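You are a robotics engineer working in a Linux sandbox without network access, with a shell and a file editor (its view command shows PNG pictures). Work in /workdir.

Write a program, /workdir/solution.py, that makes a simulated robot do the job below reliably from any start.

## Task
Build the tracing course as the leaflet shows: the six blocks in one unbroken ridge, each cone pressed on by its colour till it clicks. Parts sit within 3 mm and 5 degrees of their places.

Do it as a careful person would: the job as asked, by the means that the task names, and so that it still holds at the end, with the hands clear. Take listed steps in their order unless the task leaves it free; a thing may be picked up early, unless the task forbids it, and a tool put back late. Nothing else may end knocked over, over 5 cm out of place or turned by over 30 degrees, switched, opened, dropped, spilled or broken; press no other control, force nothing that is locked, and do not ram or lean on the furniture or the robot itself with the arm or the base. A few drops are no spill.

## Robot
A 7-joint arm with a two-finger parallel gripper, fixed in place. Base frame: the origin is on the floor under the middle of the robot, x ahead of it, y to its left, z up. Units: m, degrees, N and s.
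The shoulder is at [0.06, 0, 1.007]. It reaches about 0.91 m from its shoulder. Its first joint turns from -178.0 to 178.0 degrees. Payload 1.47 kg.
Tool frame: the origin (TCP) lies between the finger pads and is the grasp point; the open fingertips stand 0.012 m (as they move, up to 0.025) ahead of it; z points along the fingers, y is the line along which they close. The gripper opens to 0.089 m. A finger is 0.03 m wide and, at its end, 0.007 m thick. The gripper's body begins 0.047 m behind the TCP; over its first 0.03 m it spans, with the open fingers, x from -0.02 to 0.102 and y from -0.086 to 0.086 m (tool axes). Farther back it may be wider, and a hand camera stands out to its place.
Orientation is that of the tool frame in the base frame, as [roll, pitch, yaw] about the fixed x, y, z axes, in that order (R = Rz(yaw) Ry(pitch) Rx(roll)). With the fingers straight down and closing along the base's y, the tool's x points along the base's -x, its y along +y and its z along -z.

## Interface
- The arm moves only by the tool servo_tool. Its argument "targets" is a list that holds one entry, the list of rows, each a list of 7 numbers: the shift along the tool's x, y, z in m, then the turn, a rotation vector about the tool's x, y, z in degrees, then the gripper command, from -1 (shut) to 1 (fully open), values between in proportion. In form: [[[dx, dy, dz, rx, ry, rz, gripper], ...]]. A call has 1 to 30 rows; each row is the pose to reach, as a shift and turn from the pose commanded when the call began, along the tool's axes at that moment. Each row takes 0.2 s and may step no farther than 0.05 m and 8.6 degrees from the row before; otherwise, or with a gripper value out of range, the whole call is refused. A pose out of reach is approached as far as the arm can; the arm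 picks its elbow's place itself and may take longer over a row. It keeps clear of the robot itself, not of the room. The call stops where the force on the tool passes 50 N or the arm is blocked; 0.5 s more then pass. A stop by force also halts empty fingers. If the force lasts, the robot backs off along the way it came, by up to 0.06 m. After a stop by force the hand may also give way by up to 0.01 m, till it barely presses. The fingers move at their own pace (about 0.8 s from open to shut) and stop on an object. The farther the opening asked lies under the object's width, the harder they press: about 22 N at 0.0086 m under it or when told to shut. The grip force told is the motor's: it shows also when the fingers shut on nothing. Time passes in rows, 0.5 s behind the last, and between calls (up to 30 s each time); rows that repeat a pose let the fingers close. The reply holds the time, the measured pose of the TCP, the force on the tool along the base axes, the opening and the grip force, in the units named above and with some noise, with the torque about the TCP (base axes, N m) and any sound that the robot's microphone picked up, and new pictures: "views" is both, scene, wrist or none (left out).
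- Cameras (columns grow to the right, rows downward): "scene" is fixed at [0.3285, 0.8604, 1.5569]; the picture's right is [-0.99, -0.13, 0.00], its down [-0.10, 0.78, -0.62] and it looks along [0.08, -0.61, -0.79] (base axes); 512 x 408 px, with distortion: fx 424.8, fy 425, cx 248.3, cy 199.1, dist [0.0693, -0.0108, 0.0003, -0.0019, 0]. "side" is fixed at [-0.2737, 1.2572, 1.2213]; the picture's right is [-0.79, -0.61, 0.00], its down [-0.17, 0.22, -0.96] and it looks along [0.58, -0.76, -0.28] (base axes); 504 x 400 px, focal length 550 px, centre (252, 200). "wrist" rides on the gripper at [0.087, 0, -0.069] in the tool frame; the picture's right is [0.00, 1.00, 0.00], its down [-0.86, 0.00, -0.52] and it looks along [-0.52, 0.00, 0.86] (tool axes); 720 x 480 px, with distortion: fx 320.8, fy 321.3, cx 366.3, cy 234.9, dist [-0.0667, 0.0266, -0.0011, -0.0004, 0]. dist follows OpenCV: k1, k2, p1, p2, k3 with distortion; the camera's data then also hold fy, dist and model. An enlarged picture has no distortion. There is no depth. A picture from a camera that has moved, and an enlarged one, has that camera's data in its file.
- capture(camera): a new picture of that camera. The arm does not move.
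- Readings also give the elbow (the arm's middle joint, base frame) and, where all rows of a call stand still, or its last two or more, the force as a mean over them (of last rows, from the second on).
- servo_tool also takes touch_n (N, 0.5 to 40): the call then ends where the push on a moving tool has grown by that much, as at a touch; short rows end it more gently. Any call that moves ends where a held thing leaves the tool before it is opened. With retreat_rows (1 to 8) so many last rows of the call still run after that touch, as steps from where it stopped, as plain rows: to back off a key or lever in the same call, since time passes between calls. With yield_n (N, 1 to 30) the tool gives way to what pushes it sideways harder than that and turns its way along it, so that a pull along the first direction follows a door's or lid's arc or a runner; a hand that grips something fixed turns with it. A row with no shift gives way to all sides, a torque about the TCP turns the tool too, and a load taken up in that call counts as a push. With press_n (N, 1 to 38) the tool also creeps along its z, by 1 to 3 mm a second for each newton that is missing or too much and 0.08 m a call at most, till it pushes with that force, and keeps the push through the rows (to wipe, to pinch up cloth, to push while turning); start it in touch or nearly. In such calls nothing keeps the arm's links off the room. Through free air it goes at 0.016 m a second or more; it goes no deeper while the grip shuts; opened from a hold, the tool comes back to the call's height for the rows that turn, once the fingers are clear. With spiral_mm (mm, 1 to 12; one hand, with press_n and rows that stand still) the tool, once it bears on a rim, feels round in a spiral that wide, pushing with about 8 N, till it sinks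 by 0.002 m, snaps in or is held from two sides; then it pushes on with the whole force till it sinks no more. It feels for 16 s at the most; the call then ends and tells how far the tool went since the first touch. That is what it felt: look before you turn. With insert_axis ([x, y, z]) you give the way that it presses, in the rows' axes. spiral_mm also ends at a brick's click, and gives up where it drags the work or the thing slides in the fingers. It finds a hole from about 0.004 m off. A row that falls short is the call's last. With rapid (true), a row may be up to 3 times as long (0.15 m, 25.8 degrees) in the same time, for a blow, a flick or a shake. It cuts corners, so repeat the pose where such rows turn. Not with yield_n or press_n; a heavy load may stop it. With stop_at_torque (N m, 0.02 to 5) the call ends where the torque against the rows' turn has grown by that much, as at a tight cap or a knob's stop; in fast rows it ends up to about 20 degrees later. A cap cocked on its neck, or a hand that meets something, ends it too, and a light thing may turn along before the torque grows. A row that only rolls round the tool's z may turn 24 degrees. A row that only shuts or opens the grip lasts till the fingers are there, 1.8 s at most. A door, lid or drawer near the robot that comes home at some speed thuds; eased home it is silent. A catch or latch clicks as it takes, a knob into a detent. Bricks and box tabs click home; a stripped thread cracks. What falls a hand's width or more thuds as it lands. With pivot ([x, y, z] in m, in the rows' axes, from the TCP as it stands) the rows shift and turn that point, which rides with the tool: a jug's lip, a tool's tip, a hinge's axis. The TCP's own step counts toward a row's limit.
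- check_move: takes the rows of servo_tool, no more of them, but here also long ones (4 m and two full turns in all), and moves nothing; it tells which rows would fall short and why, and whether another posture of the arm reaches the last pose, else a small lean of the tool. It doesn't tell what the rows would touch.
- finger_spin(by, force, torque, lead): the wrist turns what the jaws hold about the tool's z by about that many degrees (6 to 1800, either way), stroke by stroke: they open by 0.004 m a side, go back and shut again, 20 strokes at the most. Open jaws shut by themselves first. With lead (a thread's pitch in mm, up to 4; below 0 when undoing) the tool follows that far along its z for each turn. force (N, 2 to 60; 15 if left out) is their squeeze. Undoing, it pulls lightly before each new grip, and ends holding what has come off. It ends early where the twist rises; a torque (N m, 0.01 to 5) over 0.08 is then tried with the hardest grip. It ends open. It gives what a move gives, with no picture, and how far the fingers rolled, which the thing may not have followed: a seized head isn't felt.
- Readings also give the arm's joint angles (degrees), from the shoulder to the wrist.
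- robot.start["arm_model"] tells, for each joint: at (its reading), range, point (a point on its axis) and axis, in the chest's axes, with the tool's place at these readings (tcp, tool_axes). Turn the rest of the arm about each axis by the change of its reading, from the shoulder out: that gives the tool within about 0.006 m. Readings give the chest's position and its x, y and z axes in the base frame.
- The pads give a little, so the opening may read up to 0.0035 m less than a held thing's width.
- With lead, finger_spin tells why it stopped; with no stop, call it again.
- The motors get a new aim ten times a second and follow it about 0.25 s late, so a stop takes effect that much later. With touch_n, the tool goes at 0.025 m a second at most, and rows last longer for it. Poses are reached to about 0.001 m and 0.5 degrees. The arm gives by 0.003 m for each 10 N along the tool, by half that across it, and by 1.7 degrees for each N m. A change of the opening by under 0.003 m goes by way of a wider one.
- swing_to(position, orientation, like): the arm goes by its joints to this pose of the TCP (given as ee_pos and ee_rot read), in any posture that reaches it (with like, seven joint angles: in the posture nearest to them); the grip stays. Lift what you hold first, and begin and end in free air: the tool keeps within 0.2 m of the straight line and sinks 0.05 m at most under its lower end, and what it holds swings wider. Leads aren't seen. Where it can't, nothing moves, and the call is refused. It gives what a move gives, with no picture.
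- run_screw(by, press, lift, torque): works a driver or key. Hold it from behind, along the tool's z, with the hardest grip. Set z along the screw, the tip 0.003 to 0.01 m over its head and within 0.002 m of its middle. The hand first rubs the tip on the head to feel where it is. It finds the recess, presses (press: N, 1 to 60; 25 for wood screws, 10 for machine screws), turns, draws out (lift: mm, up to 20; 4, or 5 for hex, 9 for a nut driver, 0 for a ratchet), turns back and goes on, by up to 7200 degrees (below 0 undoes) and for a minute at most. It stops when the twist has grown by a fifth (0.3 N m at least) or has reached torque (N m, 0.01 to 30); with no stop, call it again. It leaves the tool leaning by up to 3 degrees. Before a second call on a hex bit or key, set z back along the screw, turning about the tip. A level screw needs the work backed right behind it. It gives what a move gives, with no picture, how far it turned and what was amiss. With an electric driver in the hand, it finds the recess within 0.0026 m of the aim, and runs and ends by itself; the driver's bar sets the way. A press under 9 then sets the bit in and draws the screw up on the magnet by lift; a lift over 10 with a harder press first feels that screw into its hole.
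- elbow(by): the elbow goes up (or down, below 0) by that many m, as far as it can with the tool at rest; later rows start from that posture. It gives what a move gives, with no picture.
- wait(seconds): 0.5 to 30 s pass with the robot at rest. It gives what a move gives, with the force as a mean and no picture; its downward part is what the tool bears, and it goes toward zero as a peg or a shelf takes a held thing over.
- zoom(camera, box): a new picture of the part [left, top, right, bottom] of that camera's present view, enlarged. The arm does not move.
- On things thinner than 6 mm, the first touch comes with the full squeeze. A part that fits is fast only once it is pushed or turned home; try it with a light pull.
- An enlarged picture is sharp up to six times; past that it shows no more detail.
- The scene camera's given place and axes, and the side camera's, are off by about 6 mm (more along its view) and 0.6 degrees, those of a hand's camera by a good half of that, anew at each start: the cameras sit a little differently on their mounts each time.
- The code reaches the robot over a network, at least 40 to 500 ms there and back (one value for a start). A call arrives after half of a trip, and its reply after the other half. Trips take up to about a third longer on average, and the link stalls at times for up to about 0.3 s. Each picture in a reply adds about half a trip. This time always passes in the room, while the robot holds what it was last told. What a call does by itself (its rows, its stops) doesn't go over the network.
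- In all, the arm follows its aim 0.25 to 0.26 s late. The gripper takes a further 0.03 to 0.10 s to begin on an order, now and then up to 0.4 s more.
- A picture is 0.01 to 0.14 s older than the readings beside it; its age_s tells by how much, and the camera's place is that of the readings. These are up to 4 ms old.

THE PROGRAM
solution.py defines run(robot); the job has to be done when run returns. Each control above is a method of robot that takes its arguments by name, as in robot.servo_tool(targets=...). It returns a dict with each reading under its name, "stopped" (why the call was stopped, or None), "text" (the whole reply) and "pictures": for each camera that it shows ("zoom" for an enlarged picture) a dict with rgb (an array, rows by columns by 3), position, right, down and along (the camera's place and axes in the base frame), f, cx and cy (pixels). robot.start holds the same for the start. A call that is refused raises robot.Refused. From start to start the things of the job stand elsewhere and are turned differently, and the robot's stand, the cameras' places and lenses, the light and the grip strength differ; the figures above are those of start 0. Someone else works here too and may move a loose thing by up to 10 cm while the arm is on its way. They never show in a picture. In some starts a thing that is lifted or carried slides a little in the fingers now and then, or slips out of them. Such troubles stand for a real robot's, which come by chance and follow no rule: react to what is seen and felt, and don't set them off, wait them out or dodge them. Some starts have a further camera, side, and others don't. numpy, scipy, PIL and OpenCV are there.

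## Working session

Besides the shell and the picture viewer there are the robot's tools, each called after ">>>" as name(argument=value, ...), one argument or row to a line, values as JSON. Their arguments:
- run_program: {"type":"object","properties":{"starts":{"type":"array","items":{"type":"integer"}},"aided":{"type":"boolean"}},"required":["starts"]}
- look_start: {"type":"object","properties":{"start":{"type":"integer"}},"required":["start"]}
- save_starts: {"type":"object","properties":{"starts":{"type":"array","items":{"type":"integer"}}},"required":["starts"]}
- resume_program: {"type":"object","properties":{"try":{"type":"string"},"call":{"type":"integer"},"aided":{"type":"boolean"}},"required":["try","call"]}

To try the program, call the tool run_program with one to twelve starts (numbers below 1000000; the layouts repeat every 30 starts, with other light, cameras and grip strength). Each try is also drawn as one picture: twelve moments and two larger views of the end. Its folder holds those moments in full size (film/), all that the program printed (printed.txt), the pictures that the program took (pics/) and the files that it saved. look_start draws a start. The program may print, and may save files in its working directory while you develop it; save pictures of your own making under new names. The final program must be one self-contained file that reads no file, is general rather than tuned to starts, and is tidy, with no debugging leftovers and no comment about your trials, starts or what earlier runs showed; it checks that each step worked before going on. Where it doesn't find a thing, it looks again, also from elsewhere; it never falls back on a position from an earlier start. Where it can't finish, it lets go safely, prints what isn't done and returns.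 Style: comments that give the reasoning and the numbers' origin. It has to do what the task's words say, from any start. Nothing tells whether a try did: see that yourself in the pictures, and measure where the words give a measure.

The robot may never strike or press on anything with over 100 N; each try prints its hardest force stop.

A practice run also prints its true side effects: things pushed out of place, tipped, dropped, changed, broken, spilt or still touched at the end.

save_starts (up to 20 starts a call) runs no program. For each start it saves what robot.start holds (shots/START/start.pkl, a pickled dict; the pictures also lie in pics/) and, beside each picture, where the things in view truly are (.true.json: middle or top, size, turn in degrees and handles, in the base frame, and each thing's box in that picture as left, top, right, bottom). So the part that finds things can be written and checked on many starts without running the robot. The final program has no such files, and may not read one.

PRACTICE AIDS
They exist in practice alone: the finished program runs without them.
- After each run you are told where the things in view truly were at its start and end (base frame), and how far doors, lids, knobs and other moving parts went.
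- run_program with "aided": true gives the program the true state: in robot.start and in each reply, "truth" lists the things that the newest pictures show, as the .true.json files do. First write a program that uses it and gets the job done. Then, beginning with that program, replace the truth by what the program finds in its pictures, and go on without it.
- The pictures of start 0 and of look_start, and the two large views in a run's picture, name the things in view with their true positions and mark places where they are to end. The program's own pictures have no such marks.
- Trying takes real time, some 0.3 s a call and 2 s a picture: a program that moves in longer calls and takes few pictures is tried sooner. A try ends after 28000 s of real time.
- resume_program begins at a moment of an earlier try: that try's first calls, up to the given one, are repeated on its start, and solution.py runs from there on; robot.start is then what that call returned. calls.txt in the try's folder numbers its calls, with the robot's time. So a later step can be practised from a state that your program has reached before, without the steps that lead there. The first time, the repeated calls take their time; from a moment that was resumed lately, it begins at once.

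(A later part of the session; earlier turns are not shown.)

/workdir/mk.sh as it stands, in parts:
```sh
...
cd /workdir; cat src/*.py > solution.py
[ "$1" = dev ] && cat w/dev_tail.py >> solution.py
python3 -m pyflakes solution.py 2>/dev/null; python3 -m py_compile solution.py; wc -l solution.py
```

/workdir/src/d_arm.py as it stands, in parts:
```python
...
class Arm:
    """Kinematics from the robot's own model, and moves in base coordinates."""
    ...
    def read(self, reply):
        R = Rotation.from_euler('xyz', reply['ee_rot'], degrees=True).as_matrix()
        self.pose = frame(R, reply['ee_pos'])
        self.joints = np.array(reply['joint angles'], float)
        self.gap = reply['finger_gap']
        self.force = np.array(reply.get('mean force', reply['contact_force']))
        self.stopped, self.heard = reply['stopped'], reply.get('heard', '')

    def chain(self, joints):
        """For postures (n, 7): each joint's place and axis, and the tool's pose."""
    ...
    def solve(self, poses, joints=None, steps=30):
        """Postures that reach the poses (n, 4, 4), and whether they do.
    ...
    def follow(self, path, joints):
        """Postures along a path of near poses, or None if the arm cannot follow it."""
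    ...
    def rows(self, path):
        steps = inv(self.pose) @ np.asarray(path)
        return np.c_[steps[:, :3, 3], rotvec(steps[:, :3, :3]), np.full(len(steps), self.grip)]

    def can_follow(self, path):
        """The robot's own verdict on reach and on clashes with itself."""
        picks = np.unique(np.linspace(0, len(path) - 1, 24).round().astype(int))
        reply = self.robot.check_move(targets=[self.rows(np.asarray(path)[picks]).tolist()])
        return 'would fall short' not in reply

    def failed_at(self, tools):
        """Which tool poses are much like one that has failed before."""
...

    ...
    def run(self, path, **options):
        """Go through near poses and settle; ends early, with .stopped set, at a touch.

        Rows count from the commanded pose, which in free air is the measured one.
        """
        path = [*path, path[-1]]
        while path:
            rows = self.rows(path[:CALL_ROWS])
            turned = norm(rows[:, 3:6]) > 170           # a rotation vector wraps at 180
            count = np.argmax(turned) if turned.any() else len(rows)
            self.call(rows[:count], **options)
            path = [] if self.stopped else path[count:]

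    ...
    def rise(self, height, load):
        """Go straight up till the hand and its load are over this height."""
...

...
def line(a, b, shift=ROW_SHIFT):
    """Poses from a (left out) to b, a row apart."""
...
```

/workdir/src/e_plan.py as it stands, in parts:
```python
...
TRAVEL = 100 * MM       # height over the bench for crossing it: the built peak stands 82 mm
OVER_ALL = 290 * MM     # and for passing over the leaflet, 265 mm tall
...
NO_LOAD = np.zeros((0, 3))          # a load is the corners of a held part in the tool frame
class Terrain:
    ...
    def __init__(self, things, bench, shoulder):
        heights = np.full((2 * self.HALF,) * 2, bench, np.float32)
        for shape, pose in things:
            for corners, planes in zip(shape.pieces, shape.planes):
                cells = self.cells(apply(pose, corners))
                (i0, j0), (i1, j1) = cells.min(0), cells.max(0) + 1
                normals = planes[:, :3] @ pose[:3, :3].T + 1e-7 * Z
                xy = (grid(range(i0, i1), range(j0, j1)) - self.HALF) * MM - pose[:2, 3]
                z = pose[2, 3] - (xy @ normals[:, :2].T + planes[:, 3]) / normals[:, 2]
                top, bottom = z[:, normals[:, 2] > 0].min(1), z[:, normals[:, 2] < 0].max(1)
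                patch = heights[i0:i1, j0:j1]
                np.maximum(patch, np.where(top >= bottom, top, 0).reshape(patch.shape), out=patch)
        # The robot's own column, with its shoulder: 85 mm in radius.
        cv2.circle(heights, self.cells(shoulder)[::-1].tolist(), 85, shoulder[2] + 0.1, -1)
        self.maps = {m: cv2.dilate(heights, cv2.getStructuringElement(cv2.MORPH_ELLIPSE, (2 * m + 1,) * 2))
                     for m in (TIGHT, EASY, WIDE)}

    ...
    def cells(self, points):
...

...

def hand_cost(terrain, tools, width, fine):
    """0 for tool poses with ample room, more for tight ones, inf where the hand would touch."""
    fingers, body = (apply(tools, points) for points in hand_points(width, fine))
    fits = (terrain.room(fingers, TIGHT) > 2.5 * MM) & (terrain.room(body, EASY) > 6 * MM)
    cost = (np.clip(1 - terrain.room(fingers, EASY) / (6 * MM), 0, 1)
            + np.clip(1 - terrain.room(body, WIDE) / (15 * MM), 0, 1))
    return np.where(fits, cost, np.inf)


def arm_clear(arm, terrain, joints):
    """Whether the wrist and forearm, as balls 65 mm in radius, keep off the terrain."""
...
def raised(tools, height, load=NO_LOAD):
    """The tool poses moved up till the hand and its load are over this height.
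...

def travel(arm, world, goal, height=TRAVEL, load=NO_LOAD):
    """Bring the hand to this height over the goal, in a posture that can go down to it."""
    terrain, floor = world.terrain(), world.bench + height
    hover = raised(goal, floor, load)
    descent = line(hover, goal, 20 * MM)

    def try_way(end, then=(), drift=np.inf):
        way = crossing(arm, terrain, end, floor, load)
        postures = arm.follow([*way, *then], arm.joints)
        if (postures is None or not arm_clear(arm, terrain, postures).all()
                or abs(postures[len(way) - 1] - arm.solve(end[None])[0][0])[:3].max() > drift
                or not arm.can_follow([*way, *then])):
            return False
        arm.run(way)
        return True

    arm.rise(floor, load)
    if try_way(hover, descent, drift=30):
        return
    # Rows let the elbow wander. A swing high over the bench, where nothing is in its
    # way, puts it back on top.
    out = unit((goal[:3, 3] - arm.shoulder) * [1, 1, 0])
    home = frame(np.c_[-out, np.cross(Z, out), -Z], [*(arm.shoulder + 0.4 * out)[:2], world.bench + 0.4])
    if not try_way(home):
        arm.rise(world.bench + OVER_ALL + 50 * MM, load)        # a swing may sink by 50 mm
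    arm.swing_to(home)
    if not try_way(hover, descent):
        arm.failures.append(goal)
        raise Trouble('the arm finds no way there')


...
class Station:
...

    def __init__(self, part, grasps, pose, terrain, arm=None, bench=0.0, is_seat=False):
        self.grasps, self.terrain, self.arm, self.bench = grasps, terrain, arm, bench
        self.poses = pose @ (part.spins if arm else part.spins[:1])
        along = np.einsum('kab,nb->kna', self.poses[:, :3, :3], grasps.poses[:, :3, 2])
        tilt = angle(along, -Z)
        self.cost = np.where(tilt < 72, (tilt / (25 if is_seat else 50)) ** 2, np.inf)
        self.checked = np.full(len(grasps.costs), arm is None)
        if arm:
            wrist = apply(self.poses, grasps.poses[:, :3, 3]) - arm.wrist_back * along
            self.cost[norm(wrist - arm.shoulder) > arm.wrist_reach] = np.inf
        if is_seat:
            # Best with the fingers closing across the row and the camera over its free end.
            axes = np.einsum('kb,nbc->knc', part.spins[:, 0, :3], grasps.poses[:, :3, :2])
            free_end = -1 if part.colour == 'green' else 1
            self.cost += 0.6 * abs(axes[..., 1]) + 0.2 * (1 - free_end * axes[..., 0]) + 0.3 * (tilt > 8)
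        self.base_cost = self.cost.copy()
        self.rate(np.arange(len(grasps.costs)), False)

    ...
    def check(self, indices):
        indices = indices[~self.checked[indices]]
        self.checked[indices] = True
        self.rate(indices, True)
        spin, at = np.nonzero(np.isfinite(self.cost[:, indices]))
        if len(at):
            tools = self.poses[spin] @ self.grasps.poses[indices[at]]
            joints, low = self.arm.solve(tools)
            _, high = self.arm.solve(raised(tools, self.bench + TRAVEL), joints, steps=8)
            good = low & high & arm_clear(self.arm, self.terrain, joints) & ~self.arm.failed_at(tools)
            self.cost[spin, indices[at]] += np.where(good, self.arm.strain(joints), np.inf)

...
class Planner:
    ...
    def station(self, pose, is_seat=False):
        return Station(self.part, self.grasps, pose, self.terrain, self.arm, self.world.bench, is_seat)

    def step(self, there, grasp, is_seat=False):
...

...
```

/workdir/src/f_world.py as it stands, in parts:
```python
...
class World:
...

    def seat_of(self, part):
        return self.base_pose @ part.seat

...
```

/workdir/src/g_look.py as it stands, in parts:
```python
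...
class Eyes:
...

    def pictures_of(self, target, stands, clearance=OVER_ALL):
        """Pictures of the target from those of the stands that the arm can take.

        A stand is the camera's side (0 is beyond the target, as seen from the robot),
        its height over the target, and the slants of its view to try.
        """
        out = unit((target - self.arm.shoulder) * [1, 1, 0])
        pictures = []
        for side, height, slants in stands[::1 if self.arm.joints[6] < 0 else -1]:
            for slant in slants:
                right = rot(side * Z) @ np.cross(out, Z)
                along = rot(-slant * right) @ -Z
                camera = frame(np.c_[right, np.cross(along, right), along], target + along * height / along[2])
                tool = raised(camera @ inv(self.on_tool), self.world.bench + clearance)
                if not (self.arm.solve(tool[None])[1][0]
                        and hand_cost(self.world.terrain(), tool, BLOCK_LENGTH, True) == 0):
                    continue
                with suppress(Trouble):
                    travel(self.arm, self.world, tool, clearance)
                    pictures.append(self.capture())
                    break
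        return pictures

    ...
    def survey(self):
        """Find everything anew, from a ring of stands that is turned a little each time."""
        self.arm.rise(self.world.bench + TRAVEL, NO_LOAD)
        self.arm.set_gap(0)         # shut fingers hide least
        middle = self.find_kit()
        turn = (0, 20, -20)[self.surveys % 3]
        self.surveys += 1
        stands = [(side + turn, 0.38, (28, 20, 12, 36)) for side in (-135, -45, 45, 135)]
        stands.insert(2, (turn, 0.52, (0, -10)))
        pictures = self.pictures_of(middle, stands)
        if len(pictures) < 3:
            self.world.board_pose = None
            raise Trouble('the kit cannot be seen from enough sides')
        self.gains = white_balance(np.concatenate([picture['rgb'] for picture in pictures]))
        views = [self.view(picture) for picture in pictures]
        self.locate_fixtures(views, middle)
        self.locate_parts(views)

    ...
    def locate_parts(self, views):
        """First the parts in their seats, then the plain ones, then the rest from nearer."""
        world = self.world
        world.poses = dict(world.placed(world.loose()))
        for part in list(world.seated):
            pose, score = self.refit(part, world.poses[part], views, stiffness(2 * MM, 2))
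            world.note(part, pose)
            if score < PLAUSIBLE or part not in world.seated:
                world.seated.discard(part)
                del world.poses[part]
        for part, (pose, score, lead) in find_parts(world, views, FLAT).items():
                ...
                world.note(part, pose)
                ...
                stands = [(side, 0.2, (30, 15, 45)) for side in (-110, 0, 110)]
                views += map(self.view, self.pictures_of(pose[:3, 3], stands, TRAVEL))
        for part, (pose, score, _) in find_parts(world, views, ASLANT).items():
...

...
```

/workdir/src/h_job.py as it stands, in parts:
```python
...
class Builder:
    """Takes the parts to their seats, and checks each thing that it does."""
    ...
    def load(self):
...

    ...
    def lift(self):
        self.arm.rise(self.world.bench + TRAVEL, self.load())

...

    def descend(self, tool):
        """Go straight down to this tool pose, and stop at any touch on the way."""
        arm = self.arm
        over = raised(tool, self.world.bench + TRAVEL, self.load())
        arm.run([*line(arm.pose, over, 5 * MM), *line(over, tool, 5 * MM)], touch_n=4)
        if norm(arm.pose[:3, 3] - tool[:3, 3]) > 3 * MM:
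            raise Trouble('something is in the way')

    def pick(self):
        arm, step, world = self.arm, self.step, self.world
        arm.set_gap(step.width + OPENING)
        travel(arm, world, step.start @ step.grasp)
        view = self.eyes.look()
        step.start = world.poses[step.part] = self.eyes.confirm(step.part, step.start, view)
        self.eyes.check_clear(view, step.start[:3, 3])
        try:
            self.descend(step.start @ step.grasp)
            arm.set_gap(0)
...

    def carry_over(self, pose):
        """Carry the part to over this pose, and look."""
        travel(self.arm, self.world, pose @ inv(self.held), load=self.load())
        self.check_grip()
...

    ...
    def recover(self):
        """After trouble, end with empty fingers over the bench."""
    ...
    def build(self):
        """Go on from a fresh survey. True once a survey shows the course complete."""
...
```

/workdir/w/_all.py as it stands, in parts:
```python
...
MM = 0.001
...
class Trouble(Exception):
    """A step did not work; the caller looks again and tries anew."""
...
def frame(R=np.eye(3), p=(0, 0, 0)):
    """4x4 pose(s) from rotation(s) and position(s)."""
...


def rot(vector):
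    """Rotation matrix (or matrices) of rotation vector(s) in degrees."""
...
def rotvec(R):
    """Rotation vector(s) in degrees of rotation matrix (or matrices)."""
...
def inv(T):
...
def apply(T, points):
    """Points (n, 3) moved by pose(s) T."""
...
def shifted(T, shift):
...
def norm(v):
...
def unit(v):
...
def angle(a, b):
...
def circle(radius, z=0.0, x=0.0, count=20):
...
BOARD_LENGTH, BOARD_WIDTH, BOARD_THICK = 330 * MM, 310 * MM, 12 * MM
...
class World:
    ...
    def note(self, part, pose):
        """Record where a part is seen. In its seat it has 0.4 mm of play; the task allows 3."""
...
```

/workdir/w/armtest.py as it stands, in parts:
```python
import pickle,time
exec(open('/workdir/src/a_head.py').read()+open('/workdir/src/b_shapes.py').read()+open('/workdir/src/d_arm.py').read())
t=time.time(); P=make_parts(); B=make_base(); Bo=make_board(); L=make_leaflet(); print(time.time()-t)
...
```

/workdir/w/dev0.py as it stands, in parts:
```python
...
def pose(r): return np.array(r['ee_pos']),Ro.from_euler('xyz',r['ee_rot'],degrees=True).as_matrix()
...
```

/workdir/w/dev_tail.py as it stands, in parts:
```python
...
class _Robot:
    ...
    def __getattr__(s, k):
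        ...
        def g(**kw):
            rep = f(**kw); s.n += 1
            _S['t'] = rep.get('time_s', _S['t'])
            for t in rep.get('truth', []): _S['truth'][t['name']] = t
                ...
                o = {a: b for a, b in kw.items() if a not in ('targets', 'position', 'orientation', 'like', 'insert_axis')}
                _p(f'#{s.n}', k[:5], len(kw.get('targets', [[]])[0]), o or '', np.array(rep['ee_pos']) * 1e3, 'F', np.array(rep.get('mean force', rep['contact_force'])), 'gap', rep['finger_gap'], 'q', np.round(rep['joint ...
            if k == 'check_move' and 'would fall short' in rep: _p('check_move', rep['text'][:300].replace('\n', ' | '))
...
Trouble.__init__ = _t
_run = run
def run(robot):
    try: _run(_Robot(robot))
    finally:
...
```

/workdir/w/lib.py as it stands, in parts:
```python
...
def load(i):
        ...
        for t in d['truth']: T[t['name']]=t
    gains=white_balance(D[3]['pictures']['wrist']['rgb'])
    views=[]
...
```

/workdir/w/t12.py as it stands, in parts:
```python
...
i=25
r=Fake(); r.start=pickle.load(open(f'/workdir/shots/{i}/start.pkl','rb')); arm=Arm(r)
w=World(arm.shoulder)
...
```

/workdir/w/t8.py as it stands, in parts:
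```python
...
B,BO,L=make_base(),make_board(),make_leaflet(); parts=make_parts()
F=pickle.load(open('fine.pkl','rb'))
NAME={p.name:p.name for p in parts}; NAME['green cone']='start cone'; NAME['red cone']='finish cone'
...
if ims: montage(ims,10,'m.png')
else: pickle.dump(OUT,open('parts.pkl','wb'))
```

```bash
cd /workdir; python3 - <<'E'
def sub(f,a,b,n=1):
    s=open(f).read(); assert s.count(a)>=1,(f,a); open(f,'w').write(s.replace(a,b) if n==0 else s.replace(a,b,n))
f='src/d_arm.py'
sub(f,"""        steps = inv(self.pose) @ np.asarray(path)
        return np.c_[steps[:, :3, 3], rotvec(steps[:, :3, :3]), np.full(len(steps), self.grip)]
""","""        steps = inv(self.pose) @ np.asarray(path)
        turns = rotvec(steps[:, :3, :3])
        for before, turn in zip(turns, turns[1:]):      # carry on past half a turn
            if norm(turn - before) > 180:
                turn -= 360 * unit(turn)
        return np.c_[steps[:, :3, 3], turns, np.full(len(steps), self.grip)]
""")
sub(f,"""        reply = self.robot.check_move(targets=[self.rows(np.asarray(path)[picks]).tolist()])
""","""        reply = self.robot.check_move(targets=[self.rows(path)[picks].tolist()])
""")
sub(f,"turned = norm(rows[:, 3:6]) > 170           # a rotation vector wraps at 180","turned = norm(rows[:, 3:6]) > 170")
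f='src/e_plan.py'
sub(f,"np.c_[-out, np.cross(Z, out), -Z]","np.c_[out, np.cross(out, Z), -Z]")
sub(f,"""        if (postures is None or not arm_clear(arm, terrain, postures).all()
                or abs(postures[len(way) - 1] - arm.solve(end[None])[0][0])[:3].max() > drift
                or not arm.can_follow([*way, *then])):
            return False
""","""        if postures is None or not arm_clear(arm, terrain, postures).all():
            return False
        elbows = arm.chain(np.array([postures[len(way) - 1], arm.solve(end[None])[0][0]]))[0][:, 3]
        if norm(elbows[0] - elbows[1]) > drift or not arm.can_follow([*way, *then]):
            return False
""")
sub(f,"drift=30","drift=0.18")
f='src/h_job.py'
i=open(f).read()
a=i.index('    def descend(self'); b=i.index('    def pick(self')
i=i[:a]+'''    def descend(self, tool):
        """Go straight down to this tool pose, and stop at any touch on the way.

        A long move ends up to 3 mm off and a short one 1 mm, so the legs grow shorter.
        """
        arm = self.arm
        way = unit(raised(tool, self.world.bench + OVER_ALL)[:3, 3] - tool[:3, 3])
        for left in 38 * MM, 10 * MM, 0:
            height = (arm.pose[2, 3] - tool[2, 3]) / way[2]
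            if height > left + 3 * MM or not left:
                over = shifted(tool, way * height)
                arm.run([*line(arm.pose, over, 5 * MM), *line(over, shifted(tool, way * left), 5 * MM)],
                        touch_n=4)
                if arm.stopped and arm.pose[2, 3] > tool[2, 3] + 2.5 * MM:
                    raise Trouble('something is in the way')

'''+i[b:]
open(f,'w').write(i)
f='w/dev_tail.py'
sub(f,"""            rep = f(**kw); s.n += 1
""","""            p0 = _S['b'].arm.pose if 'b' in _S else None
            rep = f(**kw); s.n += 1; miss = ''
            if k == 'servo_tool' and not rep['stopped']:
                r = np.array(kw['targets'][0][-1]); T = p0 @ frame(rot(r[3:6]), r[:3])
                R = Rotation.from_euler('xyz', rep['ee_rot'], degrees=True).as_matrix()
                miss = f"L {norm(r[:3]) * 1e3:.0f} {norm(r[3:6]):.0f} miss {(rep['ee_pos'] - T[:3, 3]) * 1e3} {norm(rotvec(R @ T[:3, :3].T)):.1f}"
""")
sub(f,"""(rep['stopped'] or '')[:70], rep.get('heard', ''))""","""miss, (rep['stopped'] or '')[:70], rep.get('heard', ''))""")
sub(f,"_run = run\n","_run = run\nMOST_TROUBLES = 4\n")
E
cat > w/mock.py <<'E'
from lib import *
import lib
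R=pickle.load(open('parts.pkl','rb')); F=pickle.load(open('fine.pkl','rb'))
class Mock:
    class Refused(Exception): pass
    def __init__(s,i):
        s.start=pickle.load(open(f'/workdir/shots/{i}/start.pkl','rb')); s.k=Arm(s); s.q=s.k.joints.copy(); s.T=s.k.pose.copy(); s.gap=.089; s.swings=0; s.rows=0; s.calls=0; s.low=1
        s.k.low=s.k.low-3; s.k.high=s.k.high+3; s.width=0
    def rep(s,stop=None,heard=''):
        return dict(ee_pos=s.T[:3,3].copy(),ee_rot=Rotation.from_matrix(s.T[:3,:3]).as_euler('xyz',degrees=True),finger_gap=s.gap,contact_force=[0,0,0],stopped=stop,heard=heard,**{'joint angles':s.q})
    def servo_tool(s,targets,**o):
        r=np.array(targets[0]); assert len(r)<=30; s.rows+=len(r); s.calls+=1
        P=s.T@frame(rot(r[:,3:6]),r[:,:3]); prev=np.vstack([np.zeros(7),r[:-1]])
        assert norm(r[:,:3]-prev[:,:3]).max()<=.05, 'shift'
        st=norm(rotvec(rot(r[:,3:6])@np.swapaxes(rot(prev[:,3:6]),1,2))).max(); assert st<=8.6,st
        s.vec=max(getattr(s,'vec',0),norm(r[:,3:6]-prev[:,3:6]).max())
        g=(r[-1,6]+1)/2*.089; s.gap=g if g>0 else (s.b.step.width if s.b.step and s.T[2,3]<.86 or s.b.held is not None else 0)
        for T in P:
            q=s.k.follow([T],s.q)
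            if q is None: return s.rep('fell short')
            s.q=q[0]; s.T=T
        return s.rep(None,'snap')
    def check_move(s,targets): return {}
    def swing_to(s,position,orientation,like):
        s.swings+=1; s.T=frame(Rotation.from_euler('xyz',orientation,degrees=True).as_matrix(),position); s.q=np.array(like); return s.rep()
    def capture(s,camera): return {'pictures':{camera:s.start['pictures'][camera]}}
def trial(i,poses=None,fix=None):
    m=Mock(i); b=Builder(m); m.b=b; w=b.world; e=b.eyes; log=[]
    P=fix or F[i][1]; truth=poses or {p.name:R[i][p.name][0] for p in w.parts}
    e.find_kit=lambda: P[0][:3,3]
    def lf(views,mid): w.board_pose,w.base_pose,w.leaflet_pose=P; w.bench=P[0][2,3]-BOARD_THICK; log.append(f'[{len(views)}]')
    def lp(views):
        for p in w.parts:
            if p not in w.poses: w.note(p,truth[p.name])
    e.locate_fixtures=lf; e.locate_parts=lp; e.view=lambda p: None
    e.confirm=lambda part,pose,view: pose; e.check_clear=lambda *a: None; e.held_pose=lambda p,g,v: g; e.base_pose=lambda v,h: w.base_pose
    def ns(world,arm,part):
        s=NS(world,arm,part); tl=lambda T: int(round(angle(T[:3,2],-Z)*(1 if T[2,0]>0 else -1))); a,c=tl(s.start@s.grasp),tl(s.end@s.grasp)
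        if not s.is_seat or abs(a)>12 or abs(c)>12: log.append(f"{s.part.name.split()[0]}{'' if s.is_seat else '~'}({a},{c}{',X' if s.width>.03 else ''})")
        return s
    lib.next_step=ns; t=time.time(); ok=False
    for _ in range(6):
        try:
            if b.build(): ok=True; break
        except Trouble as tr:
            log.append(f'<<{tr}>>')
            with suppress(Trouble): b.recover()
    print(i,'OK' if ok else 'FAIL',' '.join(log),'swings',m.swings,'rows',m.rows,'calls',m.calls,'vec %.1f'%m.vec,'t %.0f'%(time.time()-t),flush=True)
NS=next_step
if __name__=='__main__':
    for i in list(map(int,sys.argv[1:])) or range(30): trial(i)
E
cd w; export OMP_NUM_THREADS=1 OPENBLAS_NUM_THREADS=1; (timeout 560 python3 mock.py $(seq 0 14) > o1.txt 2>&1 &) ; timeout 560 python3 mock.py $(seq 15 29) > o2.txt 2>&1; sleep 5; cat o1.txt o2.txt
```

```text
0 OK [5] <<the arm finds no way there>> [5] <<the arm finds no way there>> [5] <<the arm finds no way there>> [5] <<the arm finds no way there>> [5] ramp(20,20,X) step~(-9,30) step(60,-30) [5] swings 5 rows 1812 calls 203 vec 9.6 t 70
1 OK [5] step~(0,0,X) step~(-40,50,X) [5] swings 1 rows 1340 calls 157 vec 8.0 t 33
2 FAIL [5] red(20,19) <<the kit cannot be seen from enough sides>> <<the kit cannot be seen from enough sides>> <<the kit cannot be seen from enough sides>> <<the kit cannot be seen from enough sides>> <<the kit cannot be seen from enough sides>> swings 0 rows 1518 calls 198 vec 8.0 t 59
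3 OK [5] green~(0,0) green(70,-20) [5] swings 0 rows 1229 calls 143 vec 8.0 t 32
4 OK [5] ramp~(-20,70,X) step~(-40,50,X) hollow(-23,0) [5] swings 0 rows 1289 calls 154 vec 8.6 t 31
5 FAIL [5] ramp~(-30,60,X) green~(30,30) green(70,-19) <<the kit cannot be seen from enough sides>> <<the kit cannot be seen from enough sides>> <<the kit cannot be seen from enough sides>> <<the kit cannot be seen from enough sides>> <<the kit cannot be seen from enough sides>> swings 1 rows 1688 calls 228 vec 10.8 t 71
6 OK [5] ramp~(-30,60,X) step~(0,0,X) step~(-40,50,X) [5] swings 1 rows 1370 calls 167 vec 8.3 t 42
7 OK [5] peak(-23,-1) [5] swings 0 rows 1041 calls 126 vec 8.0 t 27
8 OK [5] wave~(10,10,X) wave~(60,-30,X) [5] swings 0 rows 1261 calls 154 vec 8.0 t 33
9 FAIL [5] peak(60,-30) <<fell short>> <<the kit cannot be seen from enough sides>> <<the kit cannot be seen from enough sides>> <<the kit cannot be seen from enough sides>> <<the kit cannot be seen from enough sides>> <<the kit cannot be seen from enough sides>> swings 0 rows 1510 calls 165 vec 8.6 t 54
10 OK [5] <<the arm finds no way there>> [5] ramp(-10,-14) [5] swings 1 rows 1194 calls 132 vec 8.0 t 34
15 FAIL [5] ramp(-30,-30) arch(-20,-20) step(-20,-20) hollow~(-30,60,X) <<the arm finds no way there>> [5] <<the arm finds no way there>> [5] green(30,30) <<the kit cannot be seen from enough sides>> <<the kit cannot be seen from enough sides>> <<the kit cannot be seen from enough sides>> swings 3 rows 1917 calls 232 vec 8.4 t 71
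16 OK [5] ramp~(0,0) <<the arm finds no way there>> [5] ramp~(0,0) <<the arm finds no way there>> [5] ramp~(-10,-10) ramp(70,-20) step~(0,0) step~(50,-40) hollow~(0,0,X) hollow~(-30,60,X) green(20,20) [5] swings 3 rows 1838 calls 214 vec 8.8 t 59
17 FAIL [5] hollow~(50,-40,X) <<the arm finds no way there>> [5] <<the arm finds no way there>> [5] <<the arm finds no way there>> [5] <<the arm finds no way there>> [5] <<the arm finds no way there>> [5] <<the arm finds no way there>> swings 6 rows 1390 calls 158 vec 8.3 t 48
18 FAIL [5] <<the arm finds no way there>> [5] <<the arm finds no way there>> [5] <<the arm finds no way there>> [5] <<the arm finds no way there>> [5] <<the arm finds no way there>> [5] <<the arm finds no way there>> swings 6 rows 1268 calls 143 vec 8.0 t 44
19 FAIL [5] red~(50,-40) <<the arm finds no way there>> [5] <<the kit cannot be seen from enough sides>> <<the kit cannot be seen from enough sides>> <<the kit cannot be seen from enough sides>> <<the kit cannot be seen from enough sides>> swings 1 rows 1626 calls 220 vec 8.0 t 62
20 OK [5] [5] swings 0 rows 1010 calls 122 vec 8.0 t 25
21 FAIL [5] step~(-20,-20) step~(50,-40) green(20,19) <<the kit cannot be seen from enough sides>> <<the kit cannot be seen from enough sides>> <<the kit cannot be seen from enough sides>> <<the kit cannot be seen from enough sides>> <<the kit cannot be seen from enough sides>> swings 2 rows 1355 calls 219 vec 8.0 t 70
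22 OK [5] [5] swings 0 rows 1079 calls 127 vec 8.0 t 24
23 OK [5] ramp~(-30,-30,X) ramp~(-30,60,X) hollow~(50,-40,X) red(20,17) <<the arm finds no way there>> [5] red(-20,-17) [5] swings 1 rows 1497 calls 176 vec 8.5 t 49
24 OK [5] hollow~(37,-40) hollow~(-40,50) green(20,21) [5] swings 0 rows 1365 calls 154 vec 8.4 t 38
25 OK [5] wave~(0,0,X) wave~(60,-30,X) green~(60,30,X) green~(10,10) green(70,-20) [5] swings 0 rows 1572 calls 184 vec 9.1 t 61
```

```bash
cd /workdir/w; export OMP_NUM_THREADS=1 OPENBLAS_NUM_THREADS=1; cat o1.txt o2.txt | sort -n | awk '$1>10 && $1<15 || $1>25'; cat > t14.py <<'E'
from mock import *
import lib
def follow(self,path,joints):
    ps=[]
    for k,pose in enumerate(path):
        found,reached=self.solve(pose[None],joints[None],steps=6)
        if not reached[0] or abs(found[0]-joints).max()>40:
            print('   follow fails',k,len(path),'reached',reached[0],joints.round(),found[0].round(),pose[:3,3],'goal',path[-1][:3,3],self.solve(path[-1][None])[0].round()); return None
        joints=found[0]; ps.append(joints)
    return np.array(ps)
Arm.follow=follow
ac=lib.arm_clear
def arm_clear(arm,t,q):
    r=ac(arm,t,q)
    if not r.all() and sys._getframe(1).f_code.co_name=='try_way': print('   not clear',np.flatnonzero(~r),len(q),q[~r][0].round(),arm.chain(q[~r][:1])[2][0,:3,3],arm.solve(arm.chain(q[~r][:1])[2])[0].round())
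    return r
lib.arm_clear=arm_clear
for i in map(int,sys.argv[1:]): trial(i)
E
(timeout 300 python3 t14.py 18 17 2>&1 | cut -c1-250 | awk 'NR<=40' > o1.txt &) ; timeout 300 python3 t14.py 2 2>&1 | cut -c1-250 | head -12; timeout 200 python3 t14.py 0 2>&1 | cut -c1-250 | head -12; cat o1.txt
```

```text
   follow fails 0 1 reached False [ 53.  61.   5.  32.   8.  72. -41.] [ 53.  61.   6.  30.   7.  74. -41.] [0.4656 0.65   0.9637] goal [0.4656 0.65   0.9637] [[ 53.  61.   4.  30.   8.  74. -41.]]
   follow fails 0 1 reached False [ 53.  61.   5.  32.   8.  72. -41.] [ 53.  61.   6.  30.   7.  74. -41.] [0.4656 0.65   0.9637] goal [0.4656 0.65   0.9637] [[ 53.  61.   4.  30.   8.  74. -41.]]
   follow fails 0 1 reached False [ 53.  61.   5.  32.   8.  72. -41.] [ 53.  61.   6.  30.   7.  74. -41.] [0.4656 0.65   0.9637] goal [0.4656 0.65   0.9637] [[ 53.  61.   4.  30.   8.  74. -41.]]
   follow fails 0 1 reached False [ 53.  61.   5.  32.   8.  72. -41.] [ 53.  61.   6.  30.   7.  74. -41.] [0.4656 0.65   0.9637] goal [0.4656 0.65   0.9637] [[ 53.  61.   4.  30.   8.  74. -41.]]
   follow fails 0 1 reached False [ 53.  61.   5.  32.   8.  72. -41.] [ 53.  61.   6.  30.   7.  74. -41.] [0.4656 0.65   0.9637] goal [0.4656 0.65   0.9637] [[ 53.  61.   4.  30.   8.  74. -41.]]
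   follow fails 0 1 reached False [ 53.  61.   5.  32.   8.  72. -41.] [ 53.  61.   6.  30.   7.  74. -41.] [0.4656 0.65   0.9637] goal [0.4656 0.65   0.9637] [[ 53.  61.   4.  30.   8.  74. -41.]]
   follow fails 0 1 reached False [ 53.  61.   5.  32.   8.  72. -41.] [ 53.  61.   6.  30.   7.  74. -41.] [0.4656 0.65   0.9637] goal [0.4656 0.65   0.9637] [[ 53.  61.   4.  30.   8.  74. -41.]]
   follow fails 0 1 reached False [ 53.  61.   5.  32.   8.  72. -41.] [ 53.  61.   6.  30.   7.  74. -41.] [0.4656 0.65   0.9637] goal [0.4656 0.65   0.9637] [[ 53.  61.   4.  30.   8.  74. -41.]]
   follow fails 0 1 reached False [ 53.  61.   5.  32.   8.  72. -41.] [ 53.  61.   6.  30.   7.  74. -41.] [0.4656 0.65   0.9637] goal [0.4656 0.65   0.9637] [[ 53.  61.   4.  30.   8.  74. -41.]]
   follow fails 0 1 reached False [ 53.  61.   5.  32.   8.  72. -41.] [ 53.  61.   6.  30.   7.  74. -41.] [0.4656 0.65   0.9637] goal [0.4656 0.65   0.9637] [[ 53.  61.   4.  30.   8.  74. -41.]]
   follow fails 0 1 reached False [ 53.  61.   5.  32.   8.  72. -41.] [ 53.  61.   6.  30.   7.  74. -41.] [0.4656 0.65   0.9637] goal [0.4656 0.65   0.9637] [[ 53.  61.   4.  30.   8.  74. -41.]]
   follow fails 0 1 reached False [ 53.  61.   5.  32.   8.  72. -41.] [ 53.  61.   6.  30.   7.  74. -41.] [0.4656 0.65   0.9637] goal [0.4656 0.65   0.9637] [[ 53.  61.   4.  30.   8.  74. -41.]]
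   not clear [21 22] 24 [ 29. -21.  22. 162.  13.  38.   3.] [0.2546 0.2225 0.8274] [[ 49. -20.  -0. 163.  -0.  37.  12.]]
   not clear [ 9 10 11] 12 [ 47. -20.   2. 163.   1.  37.  12.] [0.2546 0.2225 0.8274] [[ 49. -20.  -0. 163.  -0.  37.  12.]]
   not clear [7 8 9] 10 [  43.  -20.    6.  163.    3.   37. -170.] [0.2546 0.2225 0.8274] [[  49.  -20.   -0.  163.   -0.   37. -168.]]
   not clear [23 24] 26 [  71.  -21.  -24.  162.  -14.   38. -157.] [0.2546 0.2225 0.8274] [[  49.  -20.   -0.  163.   -0.   37. -168.]]
   not clear [22 23] 26 [  38.  -23.  -17.  163.  -19.   30. -148.] [0.3629 0.124  0.8464] [[  23.  -22.    1.  164.   -6.   29. -157.]]
   not clear [24 25] 28 [  42.  -23.  -22.  163.  -22.   31. -145.] [0.3629 0.124  0.8464] [[  23.  -22.    1.  164.   -6.   29. -157.]]
   not clear [30 31 32] 34 [ 33. -23. -11. 164. -15.  30.  29.] [0.3609 0.1238 0.846 ] [[ 23. -22.   1. 164.  -6.  29.  23.]]
   not clear [ 9 10 11] 13 [ 19. -22.   5. 164.  -3.  29.  21.] [0.3609 0.1238 0.846 ] [[ 23. -22.   1. 164.  -6.  29.  23.]]
0 OK [5] <<the arm finds no way there>> [5] <<the arm finds no way there>> [5] <<the arm finds no way there>> [5] <<the arm finds no way there>> [5] ramp(20,20,X) step~(-9,30) step(60,-30) [5] swings 5 rows 1812 calls 203 vec 9.6 t 63
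   not clear [10 11] 13 [-61. -21.  21. 162.  12.  38.  12.] [ 0.2805 -0.2     0.8288] [[-42. -19.  -0. 162.   0.  37.  21.]]
   not clear [ 9 10] 12 [-45. -19.   3. 162.   2.  37.  19.] [ 0.2805 -0.2     0.8288] [[-42. -19.  -0. 162.   0.  37.  21.]]
   not clear [19 20] 22 [-63. -21.  23. 162.  13.  38. -19.] [ 0.282  -0.1986  0.8288] [[-42. -19.  -0. 162.   0.  37.  -9.]]
   not clear [ 9 10] 12 [-41. -19.  -1. 162.  -1.  37.  -9.] [ 0.282  -0.1986  0.8288] [[-42. -19.  -0. 162.   0.  37.  -9.]]
   not clear [24 25] 27 [-66. -21.  25. 162.  14.  38.  40.] [ 0.2784 -0.2024  0.8278] [[-43. -19.  -0. 162.   0.  37.  50.]]
   not clear [ 9 10] 12 [-49. -19.   7. 162.   4.  37.  47.] [ 0.2784 -0.2024  0.8278] [[-43. -19.  -0. 162.   0.  37.  50.]]
   not clear [14 15] 17 [-54. -19.  14. 162.   8.  37. -44.] [ 0.2846 -0.1967  0.8278] [[-41. -19.  -0. 162.   0.  37. -38.]]
   not clear [ 9 10] 12 [-36. -19.  -5. 162.  -3.  37. -36.] [ 0.2846 -0.1967  0.8278] [[-41. -19.  -0. 162.   0.  37. -38.]]
   not clear [11 12] 14 [-52. -20.  12. 162.   7.  37. -73.] [ 0.284  -0.1937  0.8268] [[-41. -19.  -0. 162.   0.  37. -68.]]
   not clear [10 11] 13 [-32. -20.  -9. 162.  -5.  37. -64.] [ 0.284  -0.1937  0.8268] [[-41. -19.  -0. 162.   0.  37. -68.]]
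   not clear [28 29 30] 32 [-70. -23.  29. 162.  17.  40.  67.] [ 0.2754 -0.2015  0.8328] [[-43. -21.  -0. 162.   0.  38.  80.]]
   not clear [13 14] 16 [-53. -18.  11. 163.   6.  35.  75.] [ 0.2754 -0.2015  0.8167] [[-43. -18.  -0. 163.   0.  34.  80.]]
18 FAIL [5] <<the arm finds no way there>> [5] <<the arm finds no way there>> [5] <<the arm finds no way there>> [5] <<the arm finds no way there>> [5] <<the arm finds no way there>> [5] <<the arm finds no way there>> swings 6 rows 1268 calls 143 vec
   not clear [10] 13 [ -8. -24. -40. 161. -24.  40.  86.] [ 0.2722 -0.2086  0.8269] [[-45. -19.   0. 162.  -0.  37.  68.]]
   not clear [10 11] 13 [-53. -19.   9. 162.   5.  37.  65.] [ 0.2722 -0.2086  0.8269] [[-45. -19.   0. 162.  -0.  37.  68.]]
   not clear [25] 28 [-73. -21.  32. 161.  18.  38.  25.] [ 0.2743 -0.2089  0.8269] [[-44. -19.   0. 162.  -0.  37.  39.]]
   not clear [ 9 10] 12 [-49. -19.   5. 162.   3.  37.  37.] [ 0.2743 -0.2089  0.8269] [[-44. -19.   0. 162.  -0.  37.  39.]]
   not clear [17 18] 20 [-61. -19.  19. 162.  10.  37.   1.] [ 0.2762 -0.2082  0.8269] [[-44. -18.   0. 162.  -0.  37.   9.]]
   not clear [ 9 10] 12 [-45. -18.   1. 162.   1.  37.   9.] [ 0.2762 -0.2082  0.8269] [[-44. -18.   0. 162.  -0.  37.   9.]]
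   not clear [16 17] 19 [-58. -19.  16. 162.   8.  37. -27.] [ 0.2775 -0.2065  0.8269] [[-44. -19.   0. 162.  -0.  37. -21.]]
   not clear [ 9 10] 12 [-41. -19.  -3. 162.  -1.  37. -20.] [ 0.2775 -0.2065  0.8269] [[-44. -19.   0. 162.  -0.  37. -21.]]
   not clear [14 15] 17 [-56. -19.  15. 162.   8.  37. -56.] [ 0.2778 -0.2045  0.8269] [[-43. -19.   0. 162.  -0.  37. -50.]]
   not clear [ 9 10] 12 [-37. -19.  -7. 162.  -4.  37. -48.] [ 0.2778 -0.2045  0.8269] [[-43. -19.   0. 162.  -0.  37. -50.]]
   not clear [7 8] 10 [-48. -19.   6. 162.   3.  37. -82.] [ 0.2786 -0.2013  0.8259] [[-43. -19.   0. 162.  -0.  37. -80.]]
   not clear [12 13] 15 [-33. -19. -11. 162.  -6.  37. -75.] [ 0.2786 -0.2013  0.8259] [[-43. -19.   0. 162.  -0.  37. -80.]]
17 FAIL [5] hollow~(50,-40,X) <<the arm finds no way there>> [5] <<the arm finds no way there>> [5] <<the arm finds no way there>> [5] <<the arm finds no way there>> [5] <<the arm finds no way there>> [5] <<the arm finds no way there>> swings 6 rows 
```

```bash
cd /workdir; python3 - <<'E'
def sub(f,a,b,n=1):
    s=open(f).read(); assert s.count(a)>=1,(f,a); open(f,'w').write(s.replace(a,b) if n==0 else s.replace(a,b,n))
f='src/d_arm.py'
sub(f,"""            turned = norm(rows[:, 3:6]) > 170
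            count = np.argmax(turned) if turned.any() else len(rows)
""","""            # Far from the call's first pose, rotation vectors overstate a row's turn.
            late = (norm(rows[1:, 3:6]) > 170) | (norm(np.diff(rows[:, 3:6], axis=0)) > 8.5)
            count = 1 + np.argmax([*late, True])
""")
f='src/e_plan.py'
sub(f,"""        # The robot's own column, with its shoulder: 85 mm in radius.
        cv2.circle(heights, self.cells(shoulder)[::-1].tolist(), 85, shoulder[2] + 0.1, -1)
""","""        # The robot's own column, 75 mm in radius.
        cv2.circle(heights, self.cells(shoulder)[::-1].tolist(), 75, shoulder[2], -1)
""")
sub(f,'''def travel(arm, world, goal, height=TRAVEL, load=NO_LOAD):
    """Bring the hand to this height over the goal, in a posture that can go down to it."""
    terrain, floor = world.terrain(), world.bench + height
''','''def travel(arm, world, goal, load=NO_LOAD):
    """Bring the hand to over the goal, in a posture that can go down to it."""
    terrain, floor = world.terrain(), world.floor()
''')
sub(f,"""    def __init__(self, part, grasps, pose, terrain, arm=None, bench=0.0, is_seat=False):
        self.grasps, self.terrain, self.arm, self.bench = grasps, terrain, arm, bench
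""","""    def __init__(self, part, grasps, pose, terrain, arm=None, floor=0.0, is_seat=False):
        self.grasps, self.terrain, self.arm = grasps, terrain, arm
        self.lift = Z * (floor - apply(pose, part.corners)[:, 2].min())
""")
sub(f,"""            _, high = self.arm.solve(raised(tools, self.bench + TRAVEL), joints, steps=8)
            good = low & high & arm_clear(self.arm, self.terrain, joints) & ~self.arm.failed_at(tools)
""","""            lifted, high = self.arm.solve(shifted(tools, self.lift), joints, steps=8)
            good = (low & high & arm_clear(self.arm, self.terrain, joints)
                    & arm_clear(self.arm, self.terrain, lifted) & ~self.arm.failed_at(tools))
""")
sub(f,"self.arm, self.world.bench, is_seat)","self.arm, self.world.floor(), is_seat)")
sub('src/f_world.py',"""    def seat_of(self, part):""","""    def floor(self):
        \"\"\"The height for crossing the bench; over the leaflet's top till that is found.\"\"\"
        return self.bench + (OVER_ALL if self.leaflet_pose is None else TRAVEL)

    def seat_of(self, part):""")
f='src/g_look.py'
sub(f,"def pictures_of(self, target, stands, clearance=OVER_ALL):","def pictures_of(self, target, stands):")
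sub(f,"self.world.bench + clearance)","self.world.floor())")
sub(f,"travel(self.arm, self.world, tool, clearance)","travel(self.arm, self.world, tool)")
sub(f,"stands, TRAVEL))","stands))")
sub(f,"""        pictures = []
        for side""","""        pictures, terrain = [], self.world.terrain()
        for side""")
sub(f,"hand_cost(self.world.terrain(), tool","hand_cost(terrain, tool")
sub(f,"self.arm.rise(self.world.bench + TRAVEL, NO_LOAD)","self.arm.rise(self.world.floor(), NO_LOAD)")
f='src/h_job.py'
sub(f,"self.arm.rise(self.world.bench + TRAVEL, self.load())","self.arm.rise(self.world.floor(), self.load())")
sub(f,"load=self.load())","self.load())")
sub('w/mock.py',"    lib.next_step=ns;","    lib.next_step=ns; import functools\n    ")
E
sed -i 's/^     t=time/    t=time/' w/mock.py
cd w; export OMP_NUM_THREADS=1 OPENBLAS_NUM_THREADS=1; (timeout 570 python3 t14.py 0 2 5 9 10 11 12 13 14 26 27 > o1.txt 2>&1 &) ; timeout 570 python3 t14.py 15 16 17 18 19 21 23 28 29 > o2.txt 2>&1; sleep 45; cat o1.txt o2.txt | cut -c1-250
```

```text
0 OK [5] step~(-9,30) step(60,-30) [5] swings 0 rows 1131 calls 136 vec 8.5 t 27
2 OK [5] red(20,19) [5] swings 0 rows 1044 calls 125 vec 8.1 t 22
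5 OK [5] ramp~(-30,60,X) green~(30,30) green(70,-19) [5] swings 1 rows 1366 calls 155 vec 8.5 t 32
9 OK [5] peak(60,-30) [5] swings 0 rows 1038 calls 125 vec 8.3 t 24
10 OK [5] [5] swings 0 rows 1108 calls 123 vec 8.0 t 26
   follow fails 0 1 reached False [ 60.  66. -17.  30.  13.  84.  22.] [ 60.  66. -16.  30.  11.  84.  22.] [0.481  0.5836 0.8819] goal [0.481  0.5836 0.8819] [[56. 65. -1. 30. -2. 83. 26.]]
   follow fails 13 19 reached False [ 54.  64. -19.  33.  17.  84. 108.] [ 54.  64. -18.  33.  16.  84. 112.] [0.531  0.5351 0.8811] goal [0.531  0.5351 0.7922] [[ 49.  65.  -0.  44.   0.  70. 116.]]
   follow fails 0 1 reached False [ 52.  66.  13.  30. -15.  84.  29.] [ 52.  66.  11.  30. -13.  84.  28.] [0.481  0.5836 0.8819] goal [0.481  0.5836 0.8819] [[56. 65. -1. 30. -2. 83. 26.]]
   follow fails 13 18 reached False [ 51.  64.  15.  33. -17.  83.  32.] [ 51.  64.  14.  33. -16.  83.  29.] [0.4789 0.5825 0.8819] goal [0.4806 0.5796 0.8033] [[55. 64. -1. 45. -3. 70. 26.]]
   follow fails 0 1 reached False [56. 65. -2. 30. -1. 84. 25.] [56. 65. -2. 30. -1. 83. 25.] [0.481  0.5836 0.8819] goal [0.481  0.5836 0.8819] [[56. 65. -1. 30. -2. 83. 26.]]
   follow fails 13 19 reached False [ 52.  64. -11.  33.  10.  83. 112.] [ 52.  64. -11.  33.  10.  83. 113.] [0.531  0.5351 0.8811] goal [0.531  0.5351 0.7922] [[ 49.  65.  -0.  44.   0.  70. 116.]]
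   follow fails 0 1 reached False [ 51.  66.  16.  30. -18.  84.  30.] [ 51.  66.  14.  30. -16.  84.  29.] [0.481  0.5836 0.8819] goal [0.481  0.5836 0.8819] [[56. 65. -1. 30. -2. 83. 26.]]
   follow fails 13 18 reached False [ 50.  64.  16.  33. -17.  83.  34.] [ 51.  64.  15.  33. -17.  83.  30.] [0.4789 0.5825 0.8819] goal [0.4806 0.5796 0.8033] [[55. 64. -1. 45. -3. 70. 26.]]
   follow fails 0 1 reached False [56. 65. -2. 30. -1. 84. 25.] [56. 65. -2. 30. -1. 83. 25.] [0.481  0.5836 0.8819] goal [0.481  0.5836 0.8819] [[56. 65. -1. 30. -2. 83. 26.]]
   follow fails 13 19 reached False [ 52.  64. -11.  33.  10.  83. 112.] [ 52.  64. -11.  33.  10.  83. 113.] [0.531  0.5351 0.8811] goal [0.531  0.5351 0.7922] [[ 49.  65.  -0.  44.   0.  70. 116.]]
   follow fails 0 1 reached False [ 52.  66.  13.  30. -16.  84.  29.] [ 52.  66.  12.  30. -14.  84.  29.] [0.481  0.5836 0.8819] goal [0.481  0.5836 0.8819] [[56. 65. -1. 30. -2. 83. 26.]]
11 FAIL [5] hollow~(0,0,X) hollow~(-30,60,X) <<something is in the way>> [5] <<something is in the way>> [5] <<something is in the way>> [5] <<something is in the way>> [5] <<something is in the way>> [5] <<something is in the way>> swings 5 rows 234
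12 OK [5] green(20,20) [5] swings 0 rows 1061 calls 125 vec 8.0 t 22
13 OK [5] [5] swings 1 rows 1012 calls 124 vec 8.0 t 23
14 OK [5] [5] swings 0 rows 1077 calls 122 vec 8.0 t 26
26 OK [5] step~(-9,30) step(70,-21) hollow~(0,0) hollow(70,-21) green~(0,0) green(70,-19) red(60,-31) [5] swings 1 rows 1519 calls 173 vec 8.5 t 34
27 OK [5] ramp~(-30,60,X) [5] swings 1 rows 1140 calls 139 vec 8.4 t 28
   follow fails 37 43 reached False [  52.   67.   19.   33.  -36.   74. -111.] [  53.   67.   17.   33.  -35.   73. -113.] [0.5224 0.6039 0.8796] goal [0.5223 0.6031 0.7904] [[  59.   70.   -4.   41.  -15.   60. -114.]]
   follow fails 35 41 reached False [  56.   62.   12.   35.  -12.   84. -108.] [  55.   63.   12.   33.  -11.   84. -117.] [0.4292 0.6067 0.8866] goal [0.4292 0.6059 0.7972] [[  59.   64.   -0.   46.   -0.   71. -119.]]
   follow fails 15 21 reached False [  56.   63.    9.   33.   -8.   84. -116.] [  56.   63.    8.   33.   -8.   84. -118.] [0.4292 0.6067 0.8866] goal [0.4292 0.6059 0.7972] [[  59.   64.   -0.   46.   -0.   71. -119.]]
   follow fails 12 18 reached False [59. 60. -1. 39.  1. 82. 54.] [59. 64. -2. 33.  1. 85. 60.] [0.4292 0.6067 0.8866] goal [0.4292 0.6059 0.7972] [[59. 64. -0. 46. -0. 71. 61.]]
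   follow fails 11 17 reached False [60. 62. -4. 34.  3. 84. 59.] [60. 63. -4. 33.  3. 84. 59.] [0.4292 0.6067 0.8866] goal [0.4292 0.6059 0.7972] [[59. 64. -0. 46. -0. 71. 61.]]
15 OK [5] ramp(-30,-30) arch(-20,-20) step(-20,-20) hollow~(-30,60,X) <<the arm finds no way there>> [5] <<the arm finds no way there>> [5] green(30,30) [5] swings 3 rows 1739 calls 188 vec 8.4 t 40
   follow fails 11 16 reached False [ 88. -62. -42. 177. -75.  59. -92.] [ 97. -66. -54. 177. -85.  66. -87.] [0.2643 0.1928 0.8507] goal [0.2643 0.1928 0.7758] [[  41.  -13.   -0.  170. -112.   14.  -45.]]
   follow fails 22 27 reached False [ 88. -62. -42. 177. -75.  58. -92.] [ 97. -65. -54. 177. -85.  65. -87.] [0.2643 0.1928 0.8507] goal [0.2643 0.1928 0.7758] [[  41.  -13.   -0.  170. -112.   14.  -45.]]
16 OK [5] ramp~(-30,60) <<the arm finds no way there>> [5] ramp~(0,0) ramp(70,-20) step~(0,0) step~(50,-40) hollow~(0,0,X) hollow~(-30,60,X) green(20,20) [5] swings 1 rows 1724 calls 205 vec 8.5 t 53
17 OK [5] hollow~(50,-40,X) [5] swings 1 rows 1152 calls 140 vec 8.1 t 29
18 OK [5] [5] swings 0 rows 1016 calls 123 vec 8.0 t 27
   follow fails 0 1 reached False [ 48.  65.   2.  31.  -3.  84. -41.] [ 48.  66.   2.  30.  -2.  84. -41.] [0.5339 0.5344 0.8711] goal [0.5339 0.5344 0.8711] [[ 49.  66.  -0.  30.  -1.  84. -41.]]
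   follow fails 0 1 reached False [ 49.  65.  -3.  31.   2.  84. -42.] [ 49.  66.  -2.  30.   2.  84. -42.] [0.5339 0.5344 0.8711] goal [0.5339 0.5344 0.8711] [[ 49.  66.  -0.  30.  -1.  84. -41.]]
   follow fails 0 1 reached False [ 51.  66.  -9.  31.   8.  84. -44.] [ 51.  66.  -9.  30.   7.  84. -43.] [0.5339 0.5344 0.8711] goal [0.5339 0.5344 0.8711] [[ 49.  66.  -0.  30.  -1.  84. -41.]]
   follow fails 0 1 reached False [ 52.  66. -12.  31.  10.  84. -44.] [ 52.  66. -11.  30.  10.  84. -44.] [0.5339 0.5344 0.8711] goal [0.5339 0.5344 0.8711] [[ 49.  66.  -0.  30.  -1.  84. -41.]]
   follow fails 0 1 reached False [ 52.  66. -12.  31.  11.  84. -44.] [ 52.  66. -12.  30.  10.  84. -44.] [0.5339 0.5344 0.8711] goal [0.5339 0.5344 0.8711] [[ 49.  66.  -0.  30.  -1.  84. -41.]]
   follow fails 0 1 reached False [ 54.  67. -20.  31.  17.  85. -46.] [ 54.  67. -19.  30.  16.  85. -45.] [0.5339 0.5344 0.8711] goal [0.5339 0.5344 0.8711] [[ 49.  66.  -0.  30.  -1.  84. -41.]]
19 FAIL [5] red~(50,-40) <<something is in the way>> [5] <<something is in the way>> [5] <<something is in the way>> [5] <<something is in the way>> [5] <<something is in the way>> [5] <<something is in the way>> swings 0 rows 2185 calls 245 vec 8.0 
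   follow fails 6 15 reached False [ 54.   2.  -1. 144.   4.   8.   4.] [ 60.   1. -10. 150. -15.  -6.  20.] [0.3584 0.3878 0.8729] goal [0.3491 0.3501 0.7855] [[ 61.  30.  -5. 159.   8. -58.   5.]]
   follow fails 6 28 reached False [ 49.  -3.  12. 148.  87. -14. -35.] [ 49.  -0.   7. 138. 125. -15. -72.] [0.3901 0.3    0.8874] goal [0.3591 0.3414 0.7872] [[ 39.  12.   4. 142.  95.  28.  44.]]
21 OK [5] step~(-20,-20) step~(50,-40) green(20,19) [5] swings 2 rows 1267 calls 152 vec 8.0 t 33
23 OK [5] ramp~(20,20,X) ramp(70,-19,X) hollow~(50,-40,X) [5] swings 0 rows 1248 calls 153 vec 8.4 t 33
28 OK [5] wave~(10,10,X) wave~(60,-30,X) [5] swings 1 rows 1363 calls 158 vec 8.4 t 33
29 OK [5] red(60,-30) [5] swings 0 rows 1109 calls 127 vec 8.4 t 23
```

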